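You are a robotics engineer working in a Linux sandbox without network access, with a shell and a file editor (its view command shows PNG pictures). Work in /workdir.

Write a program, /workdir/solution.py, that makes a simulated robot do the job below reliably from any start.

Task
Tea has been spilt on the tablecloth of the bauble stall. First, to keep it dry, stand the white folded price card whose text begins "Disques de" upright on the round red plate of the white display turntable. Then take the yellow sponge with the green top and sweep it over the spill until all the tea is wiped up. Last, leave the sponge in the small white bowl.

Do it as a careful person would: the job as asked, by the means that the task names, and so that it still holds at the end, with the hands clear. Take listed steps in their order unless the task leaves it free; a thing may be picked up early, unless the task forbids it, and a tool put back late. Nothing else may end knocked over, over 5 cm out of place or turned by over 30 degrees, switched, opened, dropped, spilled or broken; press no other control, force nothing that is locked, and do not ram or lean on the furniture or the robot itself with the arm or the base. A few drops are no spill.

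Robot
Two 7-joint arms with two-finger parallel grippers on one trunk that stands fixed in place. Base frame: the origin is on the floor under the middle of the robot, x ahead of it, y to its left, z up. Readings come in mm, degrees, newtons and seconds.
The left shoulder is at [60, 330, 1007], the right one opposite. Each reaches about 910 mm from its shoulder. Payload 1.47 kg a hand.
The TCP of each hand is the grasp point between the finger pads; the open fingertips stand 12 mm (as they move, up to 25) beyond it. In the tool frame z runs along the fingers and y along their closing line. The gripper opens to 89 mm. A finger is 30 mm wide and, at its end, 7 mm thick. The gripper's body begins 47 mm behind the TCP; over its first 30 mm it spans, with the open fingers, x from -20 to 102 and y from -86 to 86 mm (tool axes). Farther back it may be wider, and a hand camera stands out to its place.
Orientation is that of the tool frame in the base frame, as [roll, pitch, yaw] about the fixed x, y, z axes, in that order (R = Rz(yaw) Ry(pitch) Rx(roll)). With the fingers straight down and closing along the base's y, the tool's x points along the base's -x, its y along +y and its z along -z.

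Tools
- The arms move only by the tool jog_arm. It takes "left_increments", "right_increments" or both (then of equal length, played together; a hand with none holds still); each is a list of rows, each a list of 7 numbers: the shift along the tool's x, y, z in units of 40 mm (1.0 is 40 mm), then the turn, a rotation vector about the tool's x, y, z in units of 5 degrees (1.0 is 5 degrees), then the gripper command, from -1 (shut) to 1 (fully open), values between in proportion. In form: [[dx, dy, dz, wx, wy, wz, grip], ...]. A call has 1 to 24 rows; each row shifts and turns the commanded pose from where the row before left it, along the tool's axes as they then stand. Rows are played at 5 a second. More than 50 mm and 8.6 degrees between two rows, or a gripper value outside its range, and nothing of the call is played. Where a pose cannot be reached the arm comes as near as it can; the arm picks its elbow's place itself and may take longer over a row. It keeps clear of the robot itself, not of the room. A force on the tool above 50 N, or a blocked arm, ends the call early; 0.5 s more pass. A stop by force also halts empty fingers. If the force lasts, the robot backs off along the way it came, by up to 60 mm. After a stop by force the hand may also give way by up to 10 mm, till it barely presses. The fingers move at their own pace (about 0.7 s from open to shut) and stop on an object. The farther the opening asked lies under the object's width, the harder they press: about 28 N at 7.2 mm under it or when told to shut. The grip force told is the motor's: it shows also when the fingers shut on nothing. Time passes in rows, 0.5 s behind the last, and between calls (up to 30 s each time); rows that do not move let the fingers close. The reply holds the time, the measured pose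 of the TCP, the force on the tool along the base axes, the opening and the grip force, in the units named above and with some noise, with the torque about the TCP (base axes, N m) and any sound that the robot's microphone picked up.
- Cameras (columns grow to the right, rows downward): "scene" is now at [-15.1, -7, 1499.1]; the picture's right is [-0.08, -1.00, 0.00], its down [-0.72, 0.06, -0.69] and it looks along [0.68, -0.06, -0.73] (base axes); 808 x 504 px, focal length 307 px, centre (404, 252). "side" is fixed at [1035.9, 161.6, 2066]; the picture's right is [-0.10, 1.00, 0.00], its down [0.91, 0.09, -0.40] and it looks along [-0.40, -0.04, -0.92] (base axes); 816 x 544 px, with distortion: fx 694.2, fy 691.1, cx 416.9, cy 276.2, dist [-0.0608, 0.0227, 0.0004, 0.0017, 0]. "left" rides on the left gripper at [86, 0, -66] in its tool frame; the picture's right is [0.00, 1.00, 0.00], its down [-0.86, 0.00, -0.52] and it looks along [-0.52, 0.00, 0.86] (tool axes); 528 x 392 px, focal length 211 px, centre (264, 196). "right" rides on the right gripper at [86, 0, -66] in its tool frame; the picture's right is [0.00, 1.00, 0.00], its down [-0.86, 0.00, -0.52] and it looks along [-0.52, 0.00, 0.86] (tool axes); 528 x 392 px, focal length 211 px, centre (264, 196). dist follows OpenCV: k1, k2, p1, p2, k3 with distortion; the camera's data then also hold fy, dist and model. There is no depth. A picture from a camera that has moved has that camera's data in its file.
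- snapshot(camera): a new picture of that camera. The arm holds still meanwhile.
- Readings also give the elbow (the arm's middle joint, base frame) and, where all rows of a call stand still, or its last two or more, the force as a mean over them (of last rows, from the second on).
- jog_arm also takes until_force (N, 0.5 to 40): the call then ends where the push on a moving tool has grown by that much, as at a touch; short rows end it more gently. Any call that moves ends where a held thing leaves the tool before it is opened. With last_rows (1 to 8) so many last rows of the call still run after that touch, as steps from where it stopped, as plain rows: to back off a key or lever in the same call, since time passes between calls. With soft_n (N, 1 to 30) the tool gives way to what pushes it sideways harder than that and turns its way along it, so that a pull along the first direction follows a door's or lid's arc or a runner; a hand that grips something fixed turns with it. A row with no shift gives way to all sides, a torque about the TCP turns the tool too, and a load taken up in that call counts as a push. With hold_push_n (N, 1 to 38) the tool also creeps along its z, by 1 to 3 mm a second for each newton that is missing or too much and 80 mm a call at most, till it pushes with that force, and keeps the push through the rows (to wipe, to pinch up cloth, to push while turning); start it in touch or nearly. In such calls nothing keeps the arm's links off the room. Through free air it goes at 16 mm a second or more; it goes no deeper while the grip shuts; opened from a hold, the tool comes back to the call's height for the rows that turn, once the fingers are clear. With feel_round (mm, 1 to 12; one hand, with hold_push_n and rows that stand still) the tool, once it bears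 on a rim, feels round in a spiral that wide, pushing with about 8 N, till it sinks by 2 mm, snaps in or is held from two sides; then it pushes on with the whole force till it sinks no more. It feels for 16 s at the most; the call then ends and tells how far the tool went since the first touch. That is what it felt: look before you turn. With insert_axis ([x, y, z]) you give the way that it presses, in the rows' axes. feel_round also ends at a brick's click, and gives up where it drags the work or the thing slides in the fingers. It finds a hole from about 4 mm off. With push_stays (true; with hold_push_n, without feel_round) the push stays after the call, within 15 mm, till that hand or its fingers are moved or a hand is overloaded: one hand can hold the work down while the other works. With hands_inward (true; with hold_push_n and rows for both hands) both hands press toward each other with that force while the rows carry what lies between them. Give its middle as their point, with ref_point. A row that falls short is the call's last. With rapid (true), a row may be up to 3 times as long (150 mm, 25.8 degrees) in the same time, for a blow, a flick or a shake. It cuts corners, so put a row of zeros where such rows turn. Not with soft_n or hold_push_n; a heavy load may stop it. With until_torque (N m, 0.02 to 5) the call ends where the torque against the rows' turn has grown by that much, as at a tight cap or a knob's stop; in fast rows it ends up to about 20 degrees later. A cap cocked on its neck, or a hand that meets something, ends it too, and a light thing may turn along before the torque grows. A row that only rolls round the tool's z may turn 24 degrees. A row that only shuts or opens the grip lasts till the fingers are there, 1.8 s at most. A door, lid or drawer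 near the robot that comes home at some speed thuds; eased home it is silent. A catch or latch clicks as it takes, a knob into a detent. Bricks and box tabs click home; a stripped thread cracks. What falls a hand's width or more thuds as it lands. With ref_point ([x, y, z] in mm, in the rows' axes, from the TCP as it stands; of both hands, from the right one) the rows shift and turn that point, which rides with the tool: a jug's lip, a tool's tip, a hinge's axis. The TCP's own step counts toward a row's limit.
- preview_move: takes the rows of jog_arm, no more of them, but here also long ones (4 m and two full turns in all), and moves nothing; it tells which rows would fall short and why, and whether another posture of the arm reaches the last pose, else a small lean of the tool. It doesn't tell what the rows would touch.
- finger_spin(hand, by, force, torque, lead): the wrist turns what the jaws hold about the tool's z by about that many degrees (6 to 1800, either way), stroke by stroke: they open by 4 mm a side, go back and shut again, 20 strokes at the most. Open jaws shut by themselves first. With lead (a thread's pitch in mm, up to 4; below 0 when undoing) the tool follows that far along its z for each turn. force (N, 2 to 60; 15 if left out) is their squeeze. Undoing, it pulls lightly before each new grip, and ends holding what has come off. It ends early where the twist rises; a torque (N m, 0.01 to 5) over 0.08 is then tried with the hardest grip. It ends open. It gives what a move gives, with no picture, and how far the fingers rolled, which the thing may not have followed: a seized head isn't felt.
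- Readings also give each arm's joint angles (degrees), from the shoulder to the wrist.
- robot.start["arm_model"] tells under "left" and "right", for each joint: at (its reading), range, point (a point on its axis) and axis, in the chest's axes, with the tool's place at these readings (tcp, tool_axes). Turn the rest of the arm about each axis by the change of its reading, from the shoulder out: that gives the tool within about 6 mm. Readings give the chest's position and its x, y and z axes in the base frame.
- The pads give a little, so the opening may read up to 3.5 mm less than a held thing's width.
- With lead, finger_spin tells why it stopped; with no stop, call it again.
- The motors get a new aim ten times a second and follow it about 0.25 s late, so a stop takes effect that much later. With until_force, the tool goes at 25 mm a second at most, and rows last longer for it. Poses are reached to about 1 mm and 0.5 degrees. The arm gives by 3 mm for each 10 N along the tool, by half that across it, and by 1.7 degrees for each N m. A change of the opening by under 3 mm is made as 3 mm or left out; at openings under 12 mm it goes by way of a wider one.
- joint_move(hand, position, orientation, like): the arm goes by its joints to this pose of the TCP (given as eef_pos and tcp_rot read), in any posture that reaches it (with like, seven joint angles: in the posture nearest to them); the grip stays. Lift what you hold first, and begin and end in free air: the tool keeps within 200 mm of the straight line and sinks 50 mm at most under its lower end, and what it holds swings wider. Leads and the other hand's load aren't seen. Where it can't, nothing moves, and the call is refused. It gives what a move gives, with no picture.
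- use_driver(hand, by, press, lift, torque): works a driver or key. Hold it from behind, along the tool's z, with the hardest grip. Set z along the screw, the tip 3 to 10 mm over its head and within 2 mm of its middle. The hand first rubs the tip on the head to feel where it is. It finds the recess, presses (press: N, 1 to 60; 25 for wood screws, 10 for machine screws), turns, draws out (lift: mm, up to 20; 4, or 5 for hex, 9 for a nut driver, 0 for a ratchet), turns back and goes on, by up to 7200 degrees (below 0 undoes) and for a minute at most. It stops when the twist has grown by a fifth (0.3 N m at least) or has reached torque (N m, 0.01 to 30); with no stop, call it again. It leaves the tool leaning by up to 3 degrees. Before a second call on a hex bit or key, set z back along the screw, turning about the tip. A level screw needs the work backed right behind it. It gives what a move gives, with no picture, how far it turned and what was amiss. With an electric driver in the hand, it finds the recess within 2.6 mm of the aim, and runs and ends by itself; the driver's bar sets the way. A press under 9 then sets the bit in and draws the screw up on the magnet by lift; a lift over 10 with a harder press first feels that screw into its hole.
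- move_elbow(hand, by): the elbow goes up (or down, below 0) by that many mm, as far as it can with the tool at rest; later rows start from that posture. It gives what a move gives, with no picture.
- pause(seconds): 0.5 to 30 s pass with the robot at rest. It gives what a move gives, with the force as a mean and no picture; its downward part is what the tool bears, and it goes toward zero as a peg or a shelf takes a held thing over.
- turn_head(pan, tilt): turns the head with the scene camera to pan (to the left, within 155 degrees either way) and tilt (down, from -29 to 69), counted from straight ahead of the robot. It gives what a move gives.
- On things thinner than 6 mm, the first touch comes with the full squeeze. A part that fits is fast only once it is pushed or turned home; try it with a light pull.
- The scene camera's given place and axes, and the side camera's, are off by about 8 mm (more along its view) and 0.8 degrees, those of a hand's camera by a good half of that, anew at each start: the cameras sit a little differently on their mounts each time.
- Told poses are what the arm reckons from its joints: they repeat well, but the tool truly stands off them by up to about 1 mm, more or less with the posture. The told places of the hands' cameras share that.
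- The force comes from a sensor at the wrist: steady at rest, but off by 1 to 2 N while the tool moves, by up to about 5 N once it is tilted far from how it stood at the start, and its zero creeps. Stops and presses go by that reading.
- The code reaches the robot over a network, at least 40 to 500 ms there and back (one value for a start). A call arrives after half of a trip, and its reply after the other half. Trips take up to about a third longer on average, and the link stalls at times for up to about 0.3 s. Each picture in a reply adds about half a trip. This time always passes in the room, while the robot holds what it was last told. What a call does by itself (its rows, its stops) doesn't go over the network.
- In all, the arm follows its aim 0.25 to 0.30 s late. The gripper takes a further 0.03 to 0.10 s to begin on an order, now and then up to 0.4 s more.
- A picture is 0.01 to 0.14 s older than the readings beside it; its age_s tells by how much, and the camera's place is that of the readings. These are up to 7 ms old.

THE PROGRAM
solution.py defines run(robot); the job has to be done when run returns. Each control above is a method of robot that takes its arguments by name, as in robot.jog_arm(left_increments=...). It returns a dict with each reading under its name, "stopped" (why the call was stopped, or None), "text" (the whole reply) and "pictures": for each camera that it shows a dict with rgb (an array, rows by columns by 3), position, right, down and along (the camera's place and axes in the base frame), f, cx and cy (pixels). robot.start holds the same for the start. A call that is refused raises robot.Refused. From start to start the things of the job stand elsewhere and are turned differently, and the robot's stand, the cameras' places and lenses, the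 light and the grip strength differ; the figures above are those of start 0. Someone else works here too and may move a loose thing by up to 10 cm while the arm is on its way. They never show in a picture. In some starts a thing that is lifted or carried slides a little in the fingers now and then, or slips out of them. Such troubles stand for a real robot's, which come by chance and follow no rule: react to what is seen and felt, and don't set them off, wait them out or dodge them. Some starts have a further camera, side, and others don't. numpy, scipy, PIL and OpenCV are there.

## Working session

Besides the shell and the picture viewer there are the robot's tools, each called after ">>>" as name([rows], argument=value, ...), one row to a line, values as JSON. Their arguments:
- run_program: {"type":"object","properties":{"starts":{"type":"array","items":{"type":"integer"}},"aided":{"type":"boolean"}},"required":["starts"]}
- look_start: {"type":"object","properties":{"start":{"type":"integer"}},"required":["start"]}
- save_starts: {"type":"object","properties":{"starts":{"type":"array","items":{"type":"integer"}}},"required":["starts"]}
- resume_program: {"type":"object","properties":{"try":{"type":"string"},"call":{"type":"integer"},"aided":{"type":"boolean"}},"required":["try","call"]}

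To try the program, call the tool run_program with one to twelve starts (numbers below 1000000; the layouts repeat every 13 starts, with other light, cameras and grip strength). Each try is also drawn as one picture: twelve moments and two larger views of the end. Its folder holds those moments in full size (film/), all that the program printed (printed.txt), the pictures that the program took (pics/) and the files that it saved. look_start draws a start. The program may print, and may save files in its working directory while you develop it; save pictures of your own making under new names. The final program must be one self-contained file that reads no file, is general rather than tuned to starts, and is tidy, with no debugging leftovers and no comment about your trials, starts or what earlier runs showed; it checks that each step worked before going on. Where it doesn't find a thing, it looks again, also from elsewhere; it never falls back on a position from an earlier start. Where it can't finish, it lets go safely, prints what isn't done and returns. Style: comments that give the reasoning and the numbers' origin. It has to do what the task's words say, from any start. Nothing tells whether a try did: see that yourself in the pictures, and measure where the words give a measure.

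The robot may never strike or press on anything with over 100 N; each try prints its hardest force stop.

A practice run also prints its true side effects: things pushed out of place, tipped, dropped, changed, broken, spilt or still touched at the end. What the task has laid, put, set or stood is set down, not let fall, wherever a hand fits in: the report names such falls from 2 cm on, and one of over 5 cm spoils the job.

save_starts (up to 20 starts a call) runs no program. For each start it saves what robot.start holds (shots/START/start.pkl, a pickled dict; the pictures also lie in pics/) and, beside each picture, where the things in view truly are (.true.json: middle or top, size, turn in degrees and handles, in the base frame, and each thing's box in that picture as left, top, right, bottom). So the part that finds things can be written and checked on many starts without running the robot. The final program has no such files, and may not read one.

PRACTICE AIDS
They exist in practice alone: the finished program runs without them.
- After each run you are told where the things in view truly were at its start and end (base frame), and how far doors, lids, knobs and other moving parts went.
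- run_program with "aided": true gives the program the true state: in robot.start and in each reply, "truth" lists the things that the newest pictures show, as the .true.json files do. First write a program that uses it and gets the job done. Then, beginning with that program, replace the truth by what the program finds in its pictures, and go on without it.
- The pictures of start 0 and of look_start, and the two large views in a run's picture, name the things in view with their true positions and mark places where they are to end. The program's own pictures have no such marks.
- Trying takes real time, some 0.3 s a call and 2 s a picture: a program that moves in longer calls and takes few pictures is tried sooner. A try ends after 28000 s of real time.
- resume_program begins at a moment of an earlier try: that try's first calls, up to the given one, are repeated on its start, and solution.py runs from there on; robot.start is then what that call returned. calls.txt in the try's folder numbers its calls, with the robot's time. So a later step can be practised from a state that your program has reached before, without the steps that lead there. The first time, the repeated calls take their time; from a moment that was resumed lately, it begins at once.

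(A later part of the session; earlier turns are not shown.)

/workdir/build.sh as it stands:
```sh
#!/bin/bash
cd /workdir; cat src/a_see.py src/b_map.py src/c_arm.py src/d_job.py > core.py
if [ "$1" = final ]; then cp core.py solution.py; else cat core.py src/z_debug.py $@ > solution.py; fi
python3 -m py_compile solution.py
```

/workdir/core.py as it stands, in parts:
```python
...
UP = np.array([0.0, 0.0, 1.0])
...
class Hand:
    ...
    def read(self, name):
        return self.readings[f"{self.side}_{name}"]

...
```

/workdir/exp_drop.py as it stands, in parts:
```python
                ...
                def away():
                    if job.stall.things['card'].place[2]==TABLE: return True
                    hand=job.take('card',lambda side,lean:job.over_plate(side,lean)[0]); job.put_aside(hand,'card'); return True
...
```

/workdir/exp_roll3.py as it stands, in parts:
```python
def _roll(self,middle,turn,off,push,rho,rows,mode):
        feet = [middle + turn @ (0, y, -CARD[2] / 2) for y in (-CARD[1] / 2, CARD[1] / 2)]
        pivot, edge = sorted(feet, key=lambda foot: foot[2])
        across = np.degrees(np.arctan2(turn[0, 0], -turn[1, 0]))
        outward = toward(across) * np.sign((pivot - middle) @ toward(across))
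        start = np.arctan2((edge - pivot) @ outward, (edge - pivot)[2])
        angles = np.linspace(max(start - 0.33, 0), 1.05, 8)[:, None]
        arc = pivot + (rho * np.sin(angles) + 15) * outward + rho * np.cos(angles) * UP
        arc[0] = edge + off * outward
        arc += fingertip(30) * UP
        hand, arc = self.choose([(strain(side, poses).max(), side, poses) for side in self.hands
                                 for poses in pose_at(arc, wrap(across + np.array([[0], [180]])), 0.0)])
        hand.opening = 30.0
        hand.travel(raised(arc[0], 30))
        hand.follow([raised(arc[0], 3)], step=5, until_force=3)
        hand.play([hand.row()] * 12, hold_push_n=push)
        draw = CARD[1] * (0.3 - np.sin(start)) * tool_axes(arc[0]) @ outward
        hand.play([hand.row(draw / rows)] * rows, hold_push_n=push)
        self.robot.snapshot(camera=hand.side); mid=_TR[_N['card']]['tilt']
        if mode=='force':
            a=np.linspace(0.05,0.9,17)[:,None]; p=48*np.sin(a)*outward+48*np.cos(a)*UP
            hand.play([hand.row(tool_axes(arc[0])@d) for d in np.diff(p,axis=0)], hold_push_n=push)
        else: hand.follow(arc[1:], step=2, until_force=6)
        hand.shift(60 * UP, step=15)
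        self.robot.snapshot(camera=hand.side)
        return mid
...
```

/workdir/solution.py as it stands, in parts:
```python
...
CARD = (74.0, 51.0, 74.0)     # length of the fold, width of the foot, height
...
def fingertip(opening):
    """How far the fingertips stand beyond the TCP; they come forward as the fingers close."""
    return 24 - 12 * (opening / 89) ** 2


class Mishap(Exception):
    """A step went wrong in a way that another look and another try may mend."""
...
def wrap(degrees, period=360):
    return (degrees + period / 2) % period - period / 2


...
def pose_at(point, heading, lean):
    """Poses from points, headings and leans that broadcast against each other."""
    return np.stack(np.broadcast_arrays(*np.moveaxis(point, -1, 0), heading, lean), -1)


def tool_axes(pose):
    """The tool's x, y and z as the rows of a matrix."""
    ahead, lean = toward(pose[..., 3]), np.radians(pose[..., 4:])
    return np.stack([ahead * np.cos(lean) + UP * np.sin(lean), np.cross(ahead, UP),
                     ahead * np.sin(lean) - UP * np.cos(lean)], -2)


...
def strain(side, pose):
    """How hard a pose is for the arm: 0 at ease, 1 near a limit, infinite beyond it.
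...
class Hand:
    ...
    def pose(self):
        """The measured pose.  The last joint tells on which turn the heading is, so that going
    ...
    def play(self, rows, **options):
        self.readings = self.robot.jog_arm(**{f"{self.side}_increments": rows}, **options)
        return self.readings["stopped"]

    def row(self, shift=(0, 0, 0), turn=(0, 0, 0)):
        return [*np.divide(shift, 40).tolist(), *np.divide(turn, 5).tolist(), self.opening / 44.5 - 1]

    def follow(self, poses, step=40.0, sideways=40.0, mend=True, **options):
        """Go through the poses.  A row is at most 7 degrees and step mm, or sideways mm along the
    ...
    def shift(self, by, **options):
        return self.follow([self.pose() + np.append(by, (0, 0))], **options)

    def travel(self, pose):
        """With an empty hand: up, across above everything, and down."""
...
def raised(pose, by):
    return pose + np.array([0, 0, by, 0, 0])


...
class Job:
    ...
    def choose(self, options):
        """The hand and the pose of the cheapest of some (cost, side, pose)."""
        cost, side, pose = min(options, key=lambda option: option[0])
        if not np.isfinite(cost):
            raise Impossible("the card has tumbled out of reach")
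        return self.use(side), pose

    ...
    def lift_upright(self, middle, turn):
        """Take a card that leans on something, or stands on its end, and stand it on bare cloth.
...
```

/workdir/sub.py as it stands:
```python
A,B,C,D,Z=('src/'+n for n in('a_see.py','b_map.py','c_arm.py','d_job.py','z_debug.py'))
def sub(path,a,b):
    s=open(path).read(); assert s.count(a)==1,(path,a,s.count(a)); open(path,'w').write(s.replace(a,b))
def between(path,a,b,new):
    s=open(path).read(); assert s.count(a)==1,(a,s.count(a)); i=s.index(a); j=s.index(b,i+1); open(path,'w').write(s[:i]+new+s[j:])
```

>>> run_program(starts=[6,12,19,25], aided=true)

```text
start 6: the program ran to its end; ended at 933 s after 389 calls; force stops 0; side effects: sponge was laid on the spill, not wiped over it; picture: runs/050_start6/film.png
truly, at the start (base frame, mm): christmas disc price card middle [464.0, -216.0, 787.0], turned 70.0 degrees; turntable top [567.0, 522.0, 796.0], turned -43.0 degrees; sponge middle [506.0, 37.0, 766.0]; weighing bowl middle [516.0, 170.0, 774.0], turned -91.0 degrees; turntable switch middle [506.0, 467.0, 767.0], slid to 0.0 (shut 0.0, open 14.0); turntable plate middle [567.0, 522.0, 792.0], turned to 0.0 degrees (shut 0.0, open 360.0); display turntable middle [567.0, 522.0, 768.0], turned -43.0 degrees; bauble middle [691.0, -47.0, 814.0], turned -27.0 degrees; bauble cap middle [707.0, -15.0, 823.0], turned -27.0 degrees; acrylic disc middle [594.0, -287.0, 751.0], turned -52.0 degrees; bauble middle [720.0, -153.0, 787.0], turned -32.0 degrees; bauble middle [703.0, -223.0, 790.0], turned -33.0 degrees; bauble cap middle [723.0, -193.0, 797.0], turned -33.0 degrees; bauble cap middle [738.0, -123.0, 794.0], turned -32.0 degrees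; acrylic disc middle [517.0, -353.0, 751.0], turned -60.0 degrees; bauble cap middle [714.0, 101.0, 795.0], turned -25.0 degrees
truly, at the end (base frame, mm): christmas disc price card middle [612.0, 300.0, 787.0], turned -111.0 degrees; turntable top [567.0, 522.0, 796.0], turned -43.0 degrees; sponge middle [506.0, 37.0, 766.0]; weighing bowl middle [516.0, 170.0, 774.0], turned -91.0 degrees; bauble cap middle [714.0, 101.0, 795.0], turned -25.0 degrees; bauble middle [699.0, 70.0, 786.0], turned -25.0 degrees; turntable switch middle [506.0, 467.0, 767.0], slid to 0.0 (shut 0.0, open 14.0); bauble middle [853.0, 139.0, 789.0], turned -37.0 degrees; turntable plate middle [567.0, 522.0, 792.0], turned to 0.0 degrees (shut 0.0, open 360.0); display turntable middle [567.0, 522.0, 768.0], turned -43.0 degrees; bauble cap middle [593.0, -580.0, 830.0], turned -56.0 degrees; eighteen euro price card middle [485.0, -548.0, 753.0], turned -86.0 degrees; bauble middle [579.0, -572.0, 797.0], turned -56.0 degrees; bauble middle [807.0, 43.0, 788.0], turned -51.0 degrees; wooden sledge middle [878.0, 471.0, 820.0], turned -34.0 degrees; wooden peg middle [413.0, -413.0, 746.0], turned -90.0 degrees
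truly, parts that move: turntable switch slides from 0 (shut) to 14 (open) mm: 0 at the start, 0 to 0 on the way, 0 at the end; turntable plate turns from 0 (shut) to 360 (open) degrees: 0 at the start, 0 to 0 on the way, 0 at the end
Looking again: stopped in row 24 (left hand): the held thing left the tool
Looking again: stopped in row 10 (left hand): the held thing left the tool

start 12: the program ran to its end; ended at 1341 s after 579 calls; force stops 0; side effects: sponge was laid on the spill, not wiped over it; picture: runs/050_start12/film.png
truly, at the start (base frame, mm): christmas disc price card middle [511.0, -295.0, 787.0], turned 92.0 degrees; turntable top [565.0, 547.0, 796.0], turned -152.0 degrees; sponge middle [500.0, 33.0, 766.0]; weighing bowl middle [485.0, 305.0, 774.0], turned 176.0 degrees; bauble middle [691.0, -97.0, 814.0], turned -27.0 degrees; bauble cap middle [707.0, -65.0, 823.0], turned -27.0 degrees; turntable plate middle [565.0, 547.0, 792.0], turned to 0.0 degrees (shut 0.0, open 360.0); bauble middle [699.0, 20.0, 786.0], turned -25.0 degrees; display turntable middle [565.0, 547.0, 768.0], turned -152.0 degrees; bauble cap middle [714.0, 51.0, 795.0], turned -25.0 degrees; bauble cap middle [738.0, -173.0, 794.0], turned -32.0 degrees; bauble middle [720.0, -203.0, 787.0], turned -32.0 degrees; bauble cap middle [723.0, -243.0, 797.0], turned -33.0 degrees; bauble middle [703.0, -273.0, 790.0], turned -33.0 degrees; bauble middle [792.0, -95.0, 801.0], turned -32.0 degrees; acrylic disc middle [594.0, -337.0, 751.0], turned -52.0 degrees
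truly, at the end (base frame, mm): christmas disc price card middle [627.0, 165.0, 787.0], turned -123.0 degrees; turntable top [565.0, 547.0, 796.0], turned -152.0 degrees; sponge middle [500.0, 33.0, 766.0]; weighing bowl middle [485.0, 305.0, 774.0], turned 176.0 degrees; bauble cap middle [714.0, 51.0, 795.0], turned -25.0 degrees; bauble middle [699.0, 20.0, 786.0], turned -25.0 degrees; bauble middle [853.0, 89.0, 789.0], turned -37.0 degrees; bauble cap middle [861.0, 74.0, 821.0], turned -37.0 degrees; bauble middle [807.0, -7.0, 788.0], turned -51.0 degrees; bauble cap middle [707.0, -65.0, 823.0], turned -27.0 degrees; bauble cap middle [835.0, -16.0, 809.0], turned -51.0 degrees; bauble middle [691.0, -97.0, 814.0], turned -27.0 degrees; bauble cap middle [810.0, -65.0, 810.0], turned -32.0 degrees; bauble middle [792.0, -95.0, 801.0], turned -32.0 degrees; bauble cap middle [898.0, -1.0, 824.0], turned -29.0 degrees; bauble cap middle [593.0, -630.0, 830.0], turned -56.0 degrees
truly, parts that move: turntable plate turns from 0 (shut) to 360 (open) degrees: 0 at the start, 0 to 0 on the way, 0 at the end
Looking again: stopped in row 6 (right hand): the held thing left the tool
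Looking again: stopped in row 16 (right hand): the held thing left the tool
Looking again: stopped in row 9 (left hand): the held thing left the tool
Looking again: stopped in row 15 (left hand): the held thing left the tool
Looking again: stopped in row 24 (left hand): the held thing left the tool
Looking again: stopped in row 4 (left hand): the held thing left the tool

start 19: the program ran to its end; ended at 1292 s after 575 calls; force stops 0; side effects: sponge was laid on the spill, not wiped over it; picture: runs/050_start19/film.png
truly, at the start (base frame, mm): christmas disc price card middle [464.0, -216.0, 787.0], turned 70.0 degrees; turntable top [567.0, 522.0, 796.0], turned -43.0 degrees; sponge middle [506.0, 37.0, 766.0]; weighing bowl middle [516.0, 170.0, 774.0], turned -91.0 degrees; bauble middle [691.0, -47.0, 814.0], turned -27.0 degrees; bauble cap middle [707.0, -15.0, 823.0], turned -27.0 degrees; acrylic disc middle [594.0, -287.0, 751.0], turned -52.0 degrees; bauble middle [720.0, -153.0, 787.0], turned -32.0 degrees; bauble middle [703.0, -223.0, 790.0], turned -33.0 degrees; bauble cap middle [723.0, -193.0, 797.0], turned -33.0 degrees; bauble cap middle [738.0, -123.0, 794.0], turned -32.0 degrees; acrylic disc middle [517.0, -353.0, 751.0], turned -60.0 degrees; turntable switch middle [506.0, 467.0, 767.0], slid to 0.0 (shut 0.0, open 14.0); bauble middle [699.0, 70.0, 786.0], turned -25.0 degrees; bauble cap middle [726.0, -273.0, 795.0], turned -36.0 degrees; bauble middle [704.0, -303.0, 789.0], turned -36.0 degrees
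truly, at the end (base frame, mm): christmas disc price card middle [659.0, 306.0, 787.0], turned -87.0 degrees; turntable top [567.0, 522.0, 796.0], turned -43.0 degrees; sponge middle [506.0, 37.0, 766.0]; weighing bowl middle [516.0, 170.0, 774.0], turned -91.0 degrees; bauble cap middle [714.0, 101.0, 795.0], turned -25.0 degrees; bauble middle [853.0, 139.0, 789.0], turned -37.0 degrees; wooden sledge middle [878.0, 471.0, 820.0], turned -34.0 degrees; bauble cap middle [861.0, 124.0, 821.0], turned -37.0 degrees; bauble middle [699.0, 70.0, 786.0], turned -25.0 degrees; small yarn tree middle [895.0, 461.0, 998.0], turned -90.0 degrees; turntable plate middle [567.0, 522.0, 792.0], turned to 0.0 degrees (shut 0.0, open 360.0); display turntable middle [567.0, 522.0, 768.0], turned -43.0 degrees; turntable switch middle [506.0, 467.0, 767.0], slid to 0.0 (shut 0.0, open 14.0); bauble cap middle [593.0, -580.0, 830.0], turned -56.0 degrees; eighteen euro price card middle [485.0, -548.0, 753.0], turned -86.0 degrees; bauble middle [807.0, 43.0, 788.0], turned -51.0 degrees
truly, parts that move: turntable switch slides from 0 (shut) to 14 (open) mm: 0 at the start, 0 to 0 on the way, 0 at the end; turntable plate turns from 0 (shut) to 360 (open) degrees: 0 at the start, 0 to 0 on the way, 0 at the end
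Looking again: stopped in row 14 (left hand): the held thing left the tool
Looking again: stopped in row 20 (left hand): the held thing left the tool
Looking again: stopped in row 4 (left hand): the held thing left the tool
Looking again: stopped in row 6 (left hand): the held thing left the tool
Looking again: stopped in row 6 (left hand): the held thing left the tool

start 25: the program ran to its end; ended at 785 s after 403 calls; force stops 0; side effects: card left tipped; sponge was laid on the spill, not wiped over it; picture: runs/050_start25/film.png
truly, at the start (base frame, mm): christmas disc price card middle [511.0, -295.0, 787.0], turned 92.0 degrees; turntable top [565.0, 547.0, 796.0], turned -152.0 degrees; sponge middle [500.0, 33.0, 766.0]; weighing bowl middle [485.0, 305.0, 774.0], turned 176.0 degrees; bauble middle [691.0, -97.0, 814.0], turned -27.0 degrees; bauble cap middle [707.0, -65.0, 823.0], turned -27.0 degrees; turntable plate middle [565.0, 547.0, 792.0], turned to 0.0 degrees (shut 0.0, open 360.0); bauble middle [699.0, 20.0, 786.0], turned -25.0 degrees
truly, at the end (base frame, mm): christmas disc price card middle [583.0, 158.0, 762.0], turned -59.0 degrees; turntable top [565.0, 547.0, 796.0], turned -152.0 degrees; sponge middle [500.0, 33.0, 766.0]; weighing bowl middle [485.0, 305.0, 774.0], turned 176.0 degrees; bauble cap middle [714.0, 51.0, 795.0], turned -25.0 degrees; bauble middle [699.0, 20.0, 786.0], turned -25.0 degrees; bauble middle [853.0, 89.0, 789.0], turned -37.0 degrees; bauble cap middle [861.0, 74.0, 821.0], turned -37.0 degrees; bauble middle [807.0, -7.0, 788.0], turned -51.0 degrees; bauble cap middle [835.0, -16.0, 809.0], turned -51.0 degrees; bauble cap middle [707.0, -65.0, 823.0],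 turned -27.0 degrees; bauble cap middle [593.0, -630.0, 830.0], turned -56.0 degrees; wooden sledge middle [878.0, 421.0, 820.0], turned -34.0 degrees; wooden peg middle [413.0, -463.0, 746.0], turned -90.0 degrees; eighteen euro price card middle [485.0, -598.0, 753.0], turned -86.0 degrees; bauble middle [944.0, 88.0, 794.0], turned -49.0 degrees
truly, parts that move: turntable plate turns from 0 (shut) to 360 (open) degrees: 0 at the start, 0 to 0 on the way, 0 at the end; cash box key turns from 0 (shut) to 90 (open) degrees: 0 at the start, 0 to 0 on the way, 0 at the end
```

```bash
cd /workdir && for r in 6 12 19 25; do echo "== $r"; awk '{printf "%s:%s>%s(%s) ", $1,$3,$5,$7}' runs/050_start$r/res.txt; echo; done; cat runs/050_start*/res.txt | awk '$1!="odd"{n[$1]++; if($5<5) k[$1]++} END{for(v in n) print v,k[v]+0,n[v]}' | sort
```

```text
== 6
B:68>109(-9) C:109>109(0) D:81>109(-6) E:67>0(50) A:69>0(57) B:81>109(-9) C:76>109(-9) D:71>109(-8) E:83>109(-7) A:68>0(56) B:109>109(3) C:80>109(-9) D:70>109(-11) E:69>109(-9) A:109>109(1) B:89>109(-7) C:80>109(-9) D:109>109(2) E:70>109(-7) A:109>109(0) B:69>109(-8) C:74>109(-9) D:109>109(5) E:69>109(-8) A:75>0(59) 
== 12
B:68>109(-10) C:75>109(-10) D:68>0(60) E:65>109(-9) A:109>109(3) B:66>0(58) C:85>109(-10) D:69>0(61) E:67>109(-8) A:69>0(58) B:79>109(-9) C:109>109(3) D:109>109(1) E:66>109(-8) A:67>0(56) B:74>0(59) C:109>109(2) D:109>109(1) E:65>0(61) A:71>0(58) B:73>0(58) C:79>0(63) D:109>109(1) E:65>109(-10) A:66>0(56) 
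== 19
D:69>0(60) E:66>109(-6) A:67>0(58) B:72>109(-8) C:109>109(0) D:69>0(59) E:68>109(-7) A:68>0(56) B:67>109(-8) C:68>0(55) D:68>0(59) E:66>109(-7) A:68>0(58) B:67>109(-10) C:69>109(-7) D:68>0(60) E:67>109(-6) A:66>109(-13) B:67>0(58) C:69>109(-9) D:81>109(-9) E:69>109(-7) A:68>0(52) B:67>109(-9) C:71>0(61) 
== 25
A:68>0(58) B:69>109(-7) C:109>109(3) D:109>109(0) E:66>109(-6) A:69>109(-13) B:69>0(61) C:109>109(2) D:72>109(-9) E:66>109(-8) A:74>109(-12) B:70>109(-8) C:109>109(2) D:71>0(62) E:66>109(-8) A:70>0(57) B:70>109(-9) C:71>109(-7) D:80>109(-6) E:68>109(-7) A:82>109(-12) B:109>109(2) C:109>109(2) D:70>0(64) E:68>109(-10) 
A 13 20
B 5 20
C 3 20
D 8 20
E 2 20
```

```bash
cd /workdir && python3 - <<'E'
s=open('exp_roll3.py').read()
s=s.replace("(rho * np.sin(angles) + 15) * outward + rho * np.cos(angles) * UP","(rho[0] * np.sin(angles) + 15) * outward + rho[1] * np.cos(angles) * UP")
i=s.index("_V={"); j=s.index("\n",i)
s=s[:i]+"_V={'A':(1,4,(44,44),24,'pos'),'B':(1,4,(38,44),24,'pos'),'C':(1,4,(32,44),24,'pos'),'D':(1,4,(45,45),24,'force'),'E':(3,4.5,(41,41),24,'pos')}"+s[j:]
s=s.replace("until_force=6","until_force=8")
open('exp_roll3.py','w').write(s)
E
./build.sh exp_roll3.py
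```

```text
(no output)
```

>>> run_program(starts=[6,12,25], aided=true)

```text
start 6: the program ran to its end; ended at 2394 s after 1003 calls; force stops 0; side effects: sponge was laid on the spill, not wiped over it; picture: runs/051_start6/film.png
truly, at the start (base frame, mm): christmas disc price card middle [464.0, -216.0, 787.0], turned 70.0 degrees; turntable top [567.0, 522.0, 796.0], turned -43.0 degrees; sponge middle [506.0, 37.0, 766.0]; weighing bowl middle [516.0, 170.0, 774.0], turned -91.0 degrees; turntable switch middle [506.0, 467.0, 767.0], slid to 0.0 (shut 0.0, open 14.0); turntable plate middle [567.0, 522.0, 792.0], turned to 0.0 degrees (shut 0.0, open 360.0); display turntable middle [567.0, 522.0, 768.0], turned -43.0 degrees; bauble middle [691.0, -47.0, 814.0], turned -27.0 degrees; bauble cap middle [707.0, -15.0, 823.0], turned -27.0 degrees; acrylic disc middle [594.0, -287.0, 751.0], turned -52.0 degrees; bauble middle [720.0, -153.0, 787.0], turned -32.0 degrees; bauble middle [703.0, -223.0, 790.0], turned -33.0 degrees; bauble cap middle [723.0, -193.0, 797.0], turned -33.0 degrees; bauble cap middle [738.0, -123.0, 794.0], turned -32.0 degrees; acrylic disc middle [517.0, -353.0, 751.0], turned -60.0 degrees; bauble cap middle [714.0, 101.0, 795.0], turned -25.0 degrees
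truly, at the end (base frame, mm): christmas disc price card middle [646.0, 309.0, 787.0], turned -67.0 degrees; turntable top [567.0, 522.0, 796.0], turned -43.0 degrees; sponge middle [506.0, 37.0, 766.0]; weighing bowl middle [516.0, 170.0, 774.0], turned -91.0 degrees; wooden sledge middle [878.0, 471.0, 820.0], turned -34.0 degrees; bauble cap middle [714.0, 101.0, 795.0], turned -25.0 degrees; turntable plate middle [567.0, 522.0, 792.0], turned to 0.0 degrees (shut 0.0, open 360.0); display turntable middle [567.0, 522.0, 768.0], turned -43.0 degrees; small yarn tree middle [895.0, 461.0, 998.0], turned -90.0 degrees; bauble middle [853.0, 139.0, 789.0], turned -37.0 degrees; turntable switch middle [506.0, 467.0, 767.0], slid to 0.0 (shut 0.0, open 14.0); bauble middle [699.0, 70.0, 786.0], turned -25.0 degrees; bauble cap middle [593.0, -580.0, 830.0], turned -56.0 degrees; eighteen euro price card middle [485.0, -548.0, 753.0], turned -86.0 degrees; bauble middle [579.0, -572.0, 797.0], turned -56.0 degrees; wooden peg middle [413.0, -413.0, 746.0], turned -90.0 degrees
truly, parts that move: turntable switch slides from 0 (shut) to 14 (open) mm: 0 at the start, 0 to 0 on the way, 0 at the end; turntable plate turns from 0 (shut) to 360 (open) degrees: 0 at the start, 0 to 0 on the way, 0 at the end
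Looking again: stopped in row 13 (left hand): the held thing left the tool
The card has come to stand in the tea, so its foot is wet.
Looking again: stopped in row 16 (left hand): the held thing left the tool
Looking again: stopped in row 4 (left hand): the held thing left the tool
Looking again: stopped in row 15 (left hand): the held thing left the tool
Looking again: stopped in row 20 (left hand): the held thing left the tool
Looking again: stopped in row 14 (left hand): the held thing left the tool
Looking again: stopped in row 3 (left hand): the held thing left the tool
Looking again: stopped in row 5 (left hand): the held thing left the tool
Looking again: stopped in row 3 (left hand): the held thing left the tool
Looking again: stopped in row 7 (left hand): the held thing left the tool
Looking again: stopped in row 3 (left hand): the held thing left the tool
Looking again: stopped in row 15 (left hand): the held thing left the tool
Looking again: stopped in row 4 (left hand): the held thing left the tool
Looking again: stopped in row 5 (left hand): the held thing left the tool
Looking again: stopped in row 6 (left hand): the held thing left the tool
Looking again: stopped in row 11 (left hand): the held thing left the tool
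Looking again: stopped in row 16 (left hand): the held thing left the tool
Looking again: stopped in row 11 (left hand): the held thing left the tool
Looking again: stopped in row 3 (left hand): the held thing left the tool

start 12: the program ran to its end; ended at 2202 s after 954 calls; force stops 0; side effects: sponge was laid on the spill, not wiped over it; picture: runs/051_start12/film.png
truly, at the start (base frame, mm): christmas disc price card middle [511.0, -295.0, 787.0], turned 92.0 degrees; turntable top [565.0, 547.0, 796.0], turned -152.0 degrees; sponge middle [500.0, 33.0, 766.0]; weighing bowl middle [485.0, 305.0, 774.0], turned 176.0 degrees; bauble middle [691.0, -97.0, 814.0], turned -27.0 degrees; bauble cap middle [707.0, -65.0, 823.0], turned -27.0 degrees; turntable plate middle [565.0, 547.0, 792.0], turned to 0.0 degrees (shut 0.0, open 360.0); bauble middle [699.0, 20.0, 786.0], turned -25.0 degrees; display turntable middle [565.0, 547.0, 768.0], turned -152.0 degrees; bauble cap middle [714.0, 51.0, 795.0], turned -25.0 degrees; bauble cap middle [738.0, -173.0, 794.0], turned -32.0 degrees; bauble middle [720.0, -203.0, 787.0], turned -32.0 degrees; bauble cap middle [723.0, -243.0, 797.0], turned -33.0 degrees; bauble middle [703.0, -273.0, 790.0], turned -33.0 degrees; bauble middle [792.0, -95.0, 801.0], turned -32.0 degrees; acrylic disc middle [594.0, -337.0, 751.0], turned -52.0 degrees
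truly, at the end (base frame, mm): christmas disc price card middle [622.0, 166.0, 787.0], turned 67.0 degrees; turntable top [565.0, 547.0, 796.0], turned -152.0 degrees; sponge middle [500.0, 33.0, 766.0]; weighing bowl middle [485.0, 305.0, 774.0], turned 176.0 degrees; bauble cap middle [714.0, 51.0, 795.0], turned -25.0 degrees; bauble middle [699.0, 20.0, 786.0], turned -25.0 degrees; bauble middle [853.0, 89.0, 789.0], turned -37.0 degrees; bauble cap middle [861.0, 74.0, 821.0], turned -37.0 degrees; bauble middle [807.0, -7.0, 788.0], turned -51.0 degrees; bauble cap middle [707.0, -65.0, 823.0], turned -27.0 degrees; bauble cap middle [835.0, -16.0, 809.0], turned -51.0 degrees; bauble middle [691.0, -97.0, 814.0], turned -27.0 degrees; bauble cap middle [810.0, -65.0, 810.0], turned -32.0 degrees; bauble middle [792.0, -95.0, 801.0], turned -32.0 degrees; bauble cap middle [898.0, -1.0, 824.0], turned -29.0 degrees; bauble middle [944.0, 88.0, 794.0], turned -49.0 degrees
truly, parts that move: turntable plate turns from 0 (shut) to 360 (open) degrees: 0 at the start, 0 to 0 on the way, 0 at the end
Looking again: stopped in row 4 (left hand): the held thing left the tool
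Looking again: stopped in row 18 (left hand): the held thing left the tool
Looking again: stopped in row 24 (left hand): the held thing left the tool
Looking again: stopped in row 8 (left hand): the held thing left the tool
Looking again: stopped in row 11 (left hand): the held thing left the tool
Looking again: stopped in row 9 (left hand): the held thing left the tool
Looking again: stopped in row 3 (left hand): the held thing left the tool
Looking again: stopped in row 8 (left hand): the held thing left the tool
Looking again: stopped in row 14 (left hand): the held thing left the tool
Looking again: stopped in row 4 (left hand): the held thing left the tool
Looking again: stopped in row 7 (left hand): the held thing left the tool
Looking again: stopped in row 16 (left hand): the held thing left the tool
Looking again: stopped in row 3 (left hand): the held thing left the tool
Looking again: stopped in row 18 (left hand): the held thing left the tool
Looking again: stopped in row 6 (left hand): the held thing left the tool

start 25: the program ran to its end; ended at 1512 s after 735 calls; force stops 0; side effects: sponge was laid on the spill, not wiped over it; picture: runs/051_start25/film.png
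truly, at the start (base frame, mm): christmas disc price card middle [511.0, -295.0, 787.0], turned 92.0 degrees; turntable top [565.0, 547.0, 796.0], turned -152.0 degrees; sponge middle [500.0, 33.0, 766.0]; weighing bowl middle [485.0, 305.0, 774.0], turned 176.0 degrees; bauble middle [691.0, -97.0, 814.0], turned -27.0 degrees; bauble cap middle [707.0, -65.0, 823.0], turned -27.0 degrees; turntable plate middle [565.0, 547.0, 792.0], turned to 0.0 degrees (shut 0.0, open 360.0); bauble middle [699.0, 20.0, 786.0], turned -25.0 degrees
truly, at the end (base frame, mm): christmas disc price card middle [612.0, 166.0, 787.0], turned 67.0 degrees; turntable top [565.0, 547.0, 796.0], turned -152.0 degrees; sponge middle [500.0, 33.0, 766.0]; weighing bowl middle [485.0, 305.0, 774.0], turned 176.0 degrees; bauble cap middle [714.0, 51.0, 795.0], turned -25.0 degrees; bauble middle [699.0, 20.0, 786.0], turned -25.0 degrees; bauble middle [853.0, 89.0, 789.0], turned -37.0 degrees; bauble cap middle [861.0, 74.0, 821.0], turned -37.0 degrees; bauble middle [807.0, -7.0, 788.0], turned -51.0 degrees; bauble cap middle [707.0, -65.0, 823.0], turned -27.0 degrees; bauble cap middle [835.0, -16.0, 809.0], turned -51.0 degrees; bauble middle [691.0, -97.0, 814.0], turned -27.0 degrees; bauble cap middle [810.0, -65.0, 810.0], turned -32.0 degrees; bauble cap middle [898.0, -1.0, 824.0], turned -29.0 degrees; bauble middle [792.0, -95.0, 801.0], turned -32.0 degrees; bauble middle [944.0, 88.0, 794.0], turned -49.0 degrees
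truly, parts that move: turntable plate turns from 0 (shut) to 360 (open) degrees: 0 at the start, 0 to 0 on the way, 0 at the end; cash box key turns from 0 (shut) to 90 (open) degrees: 0 at the start, 0 to 0 on the way, 0 at the end
```

```bash
cd /workdir && for r in 6 12 25; do echo "== $r"; awk '{printf "%s:%s>%s(%s) ", $1,$3,$5,$7}' runs/051_start$r/res.txt; echo; done; cat runs/051_start*/res.txt | awk '$1!="odd"{n[$1]++; if($5<5) k[$1]++} END{for(v in n) print v,k[v]+0,n[v]}' | sort
```

```text
== 6
B:67>0(52) C:68>0(48) D:67>0(53) E:65>0(53) A:65>0(55) odd:>() odd:>() B:67>0(53) C:67>0(52) D:67>0(53) E:65>0(53) A:64>0(56) B:66>0(51) C:67>0(52) D:67>0(53) E:65>0(39) A:67>0(55) B:67>0(53) C:67>0(53) D:66>0(49) E:67>0(50) A:66>0(55) B:68>0(54) C:69>0(48) D:68>0(38) 
== 12
B:64>0(52) C:65>0(51) D:67>0(49) E:65>0(51) A:65>0(42) B:65>0(47) C:65>0(50) D:65>0(53) E:66>0(52) A:66>0(55) B:64>0(49) C:65>0(52) D:65>0(52) E:68>0(36) A:62>0(53) odd:>() B:65>0(48) C:66>0(53) D:66>0(38) E:67>0(45) A:65>0(52) B:65>0(53) C:65>0(48) D:62>0(38) E:63>0(45) 
== 25
A:65>0(52) B:65>0(43) C:67>0(51) D:72>0(54) E:65>0(53) A:67>0(57) B:66>0(52) C:67>0(54) D:67>0(52) E:65>0(50) A:67>0(55) B:67>0(54) C:66>0(52) D:68>0(51) E:64>0(52) A:69>0(56) B:66>0(55) C:65>0(51) D:68>0(52) E:64>0(43) A:67>0(55) B:67>0(53) C:66>0(53) D:66>0(51) E:66>0(33) 
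A 13 13
B 15 15
C 15 15
D 15 15
E 14 14
```

```bash
cd /workdir && python3 - <<'E'
from sub import *
between(D,"        # Once the upper leaf is level (at 0.33)","    def lift_upright(",
'''        # Once the upper leaf is level (at 0.33), it follows the inner corner of the 30 mm wide tips
        # round the pivot, from which it is 48 mm away.  The arc is tighter than that, since the
        # card gives by 4 mm under the push and its lower foot slides back by up to 10 mm.
        angles = np.linspace(max(start - 0.33, 0), 1.05, 8)[:, None]
        arc = pivot + (38 * np.sin(angles) + 15) * outward + 44 * np.cos(angles) * UP
        if start < 0.3:   # before that, the tips lie flat on its edge and draw it along by friction
            arc[0] = edge + outward
        arc += fingertip(30) * UP
        hand, arc = self.choose([(strain(side, poses).max(), side, poses) for side in self.hands
                                 for poses in pose_at(arc, wrap(across + np.array([[0], [180]])), 0.0)])
        hand.opening = 30.0
        hand.travel(raised(arc[0], 30))
        if start < 0.3:   # the push is twice the sensor's error in motion, so the touch is never lost
            hand.follow([raised(arc[0], 3)], step=5, until_force=3)
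            hand.play([hand.row()] * 12, hold_push_n=4)
            if hand.pose()[2] < arc[0, 2] - 12:
                raise Mishap("the fingers missed the card's edge")
            draw = CARD[1] * (0.3 - np.sin(start)) * tool_axes(arc[0]) @ outward
            hand.play([hand.row(draw / 24)] * 24, hold_push_n=4)
        hand.follow(arc[1:], step=2, until_force=8)
        hand.shift(60 * UP, step=15)

''')
E
./build.sh final; cp solution.py final_v3.py; awk 'length>104' solution.py; wc -l solution.py; python3 -m pyflakes solution.py 2>/dev/null; grep -n "truth\|open(" solution.py
```

```text
1490 solution.py
```

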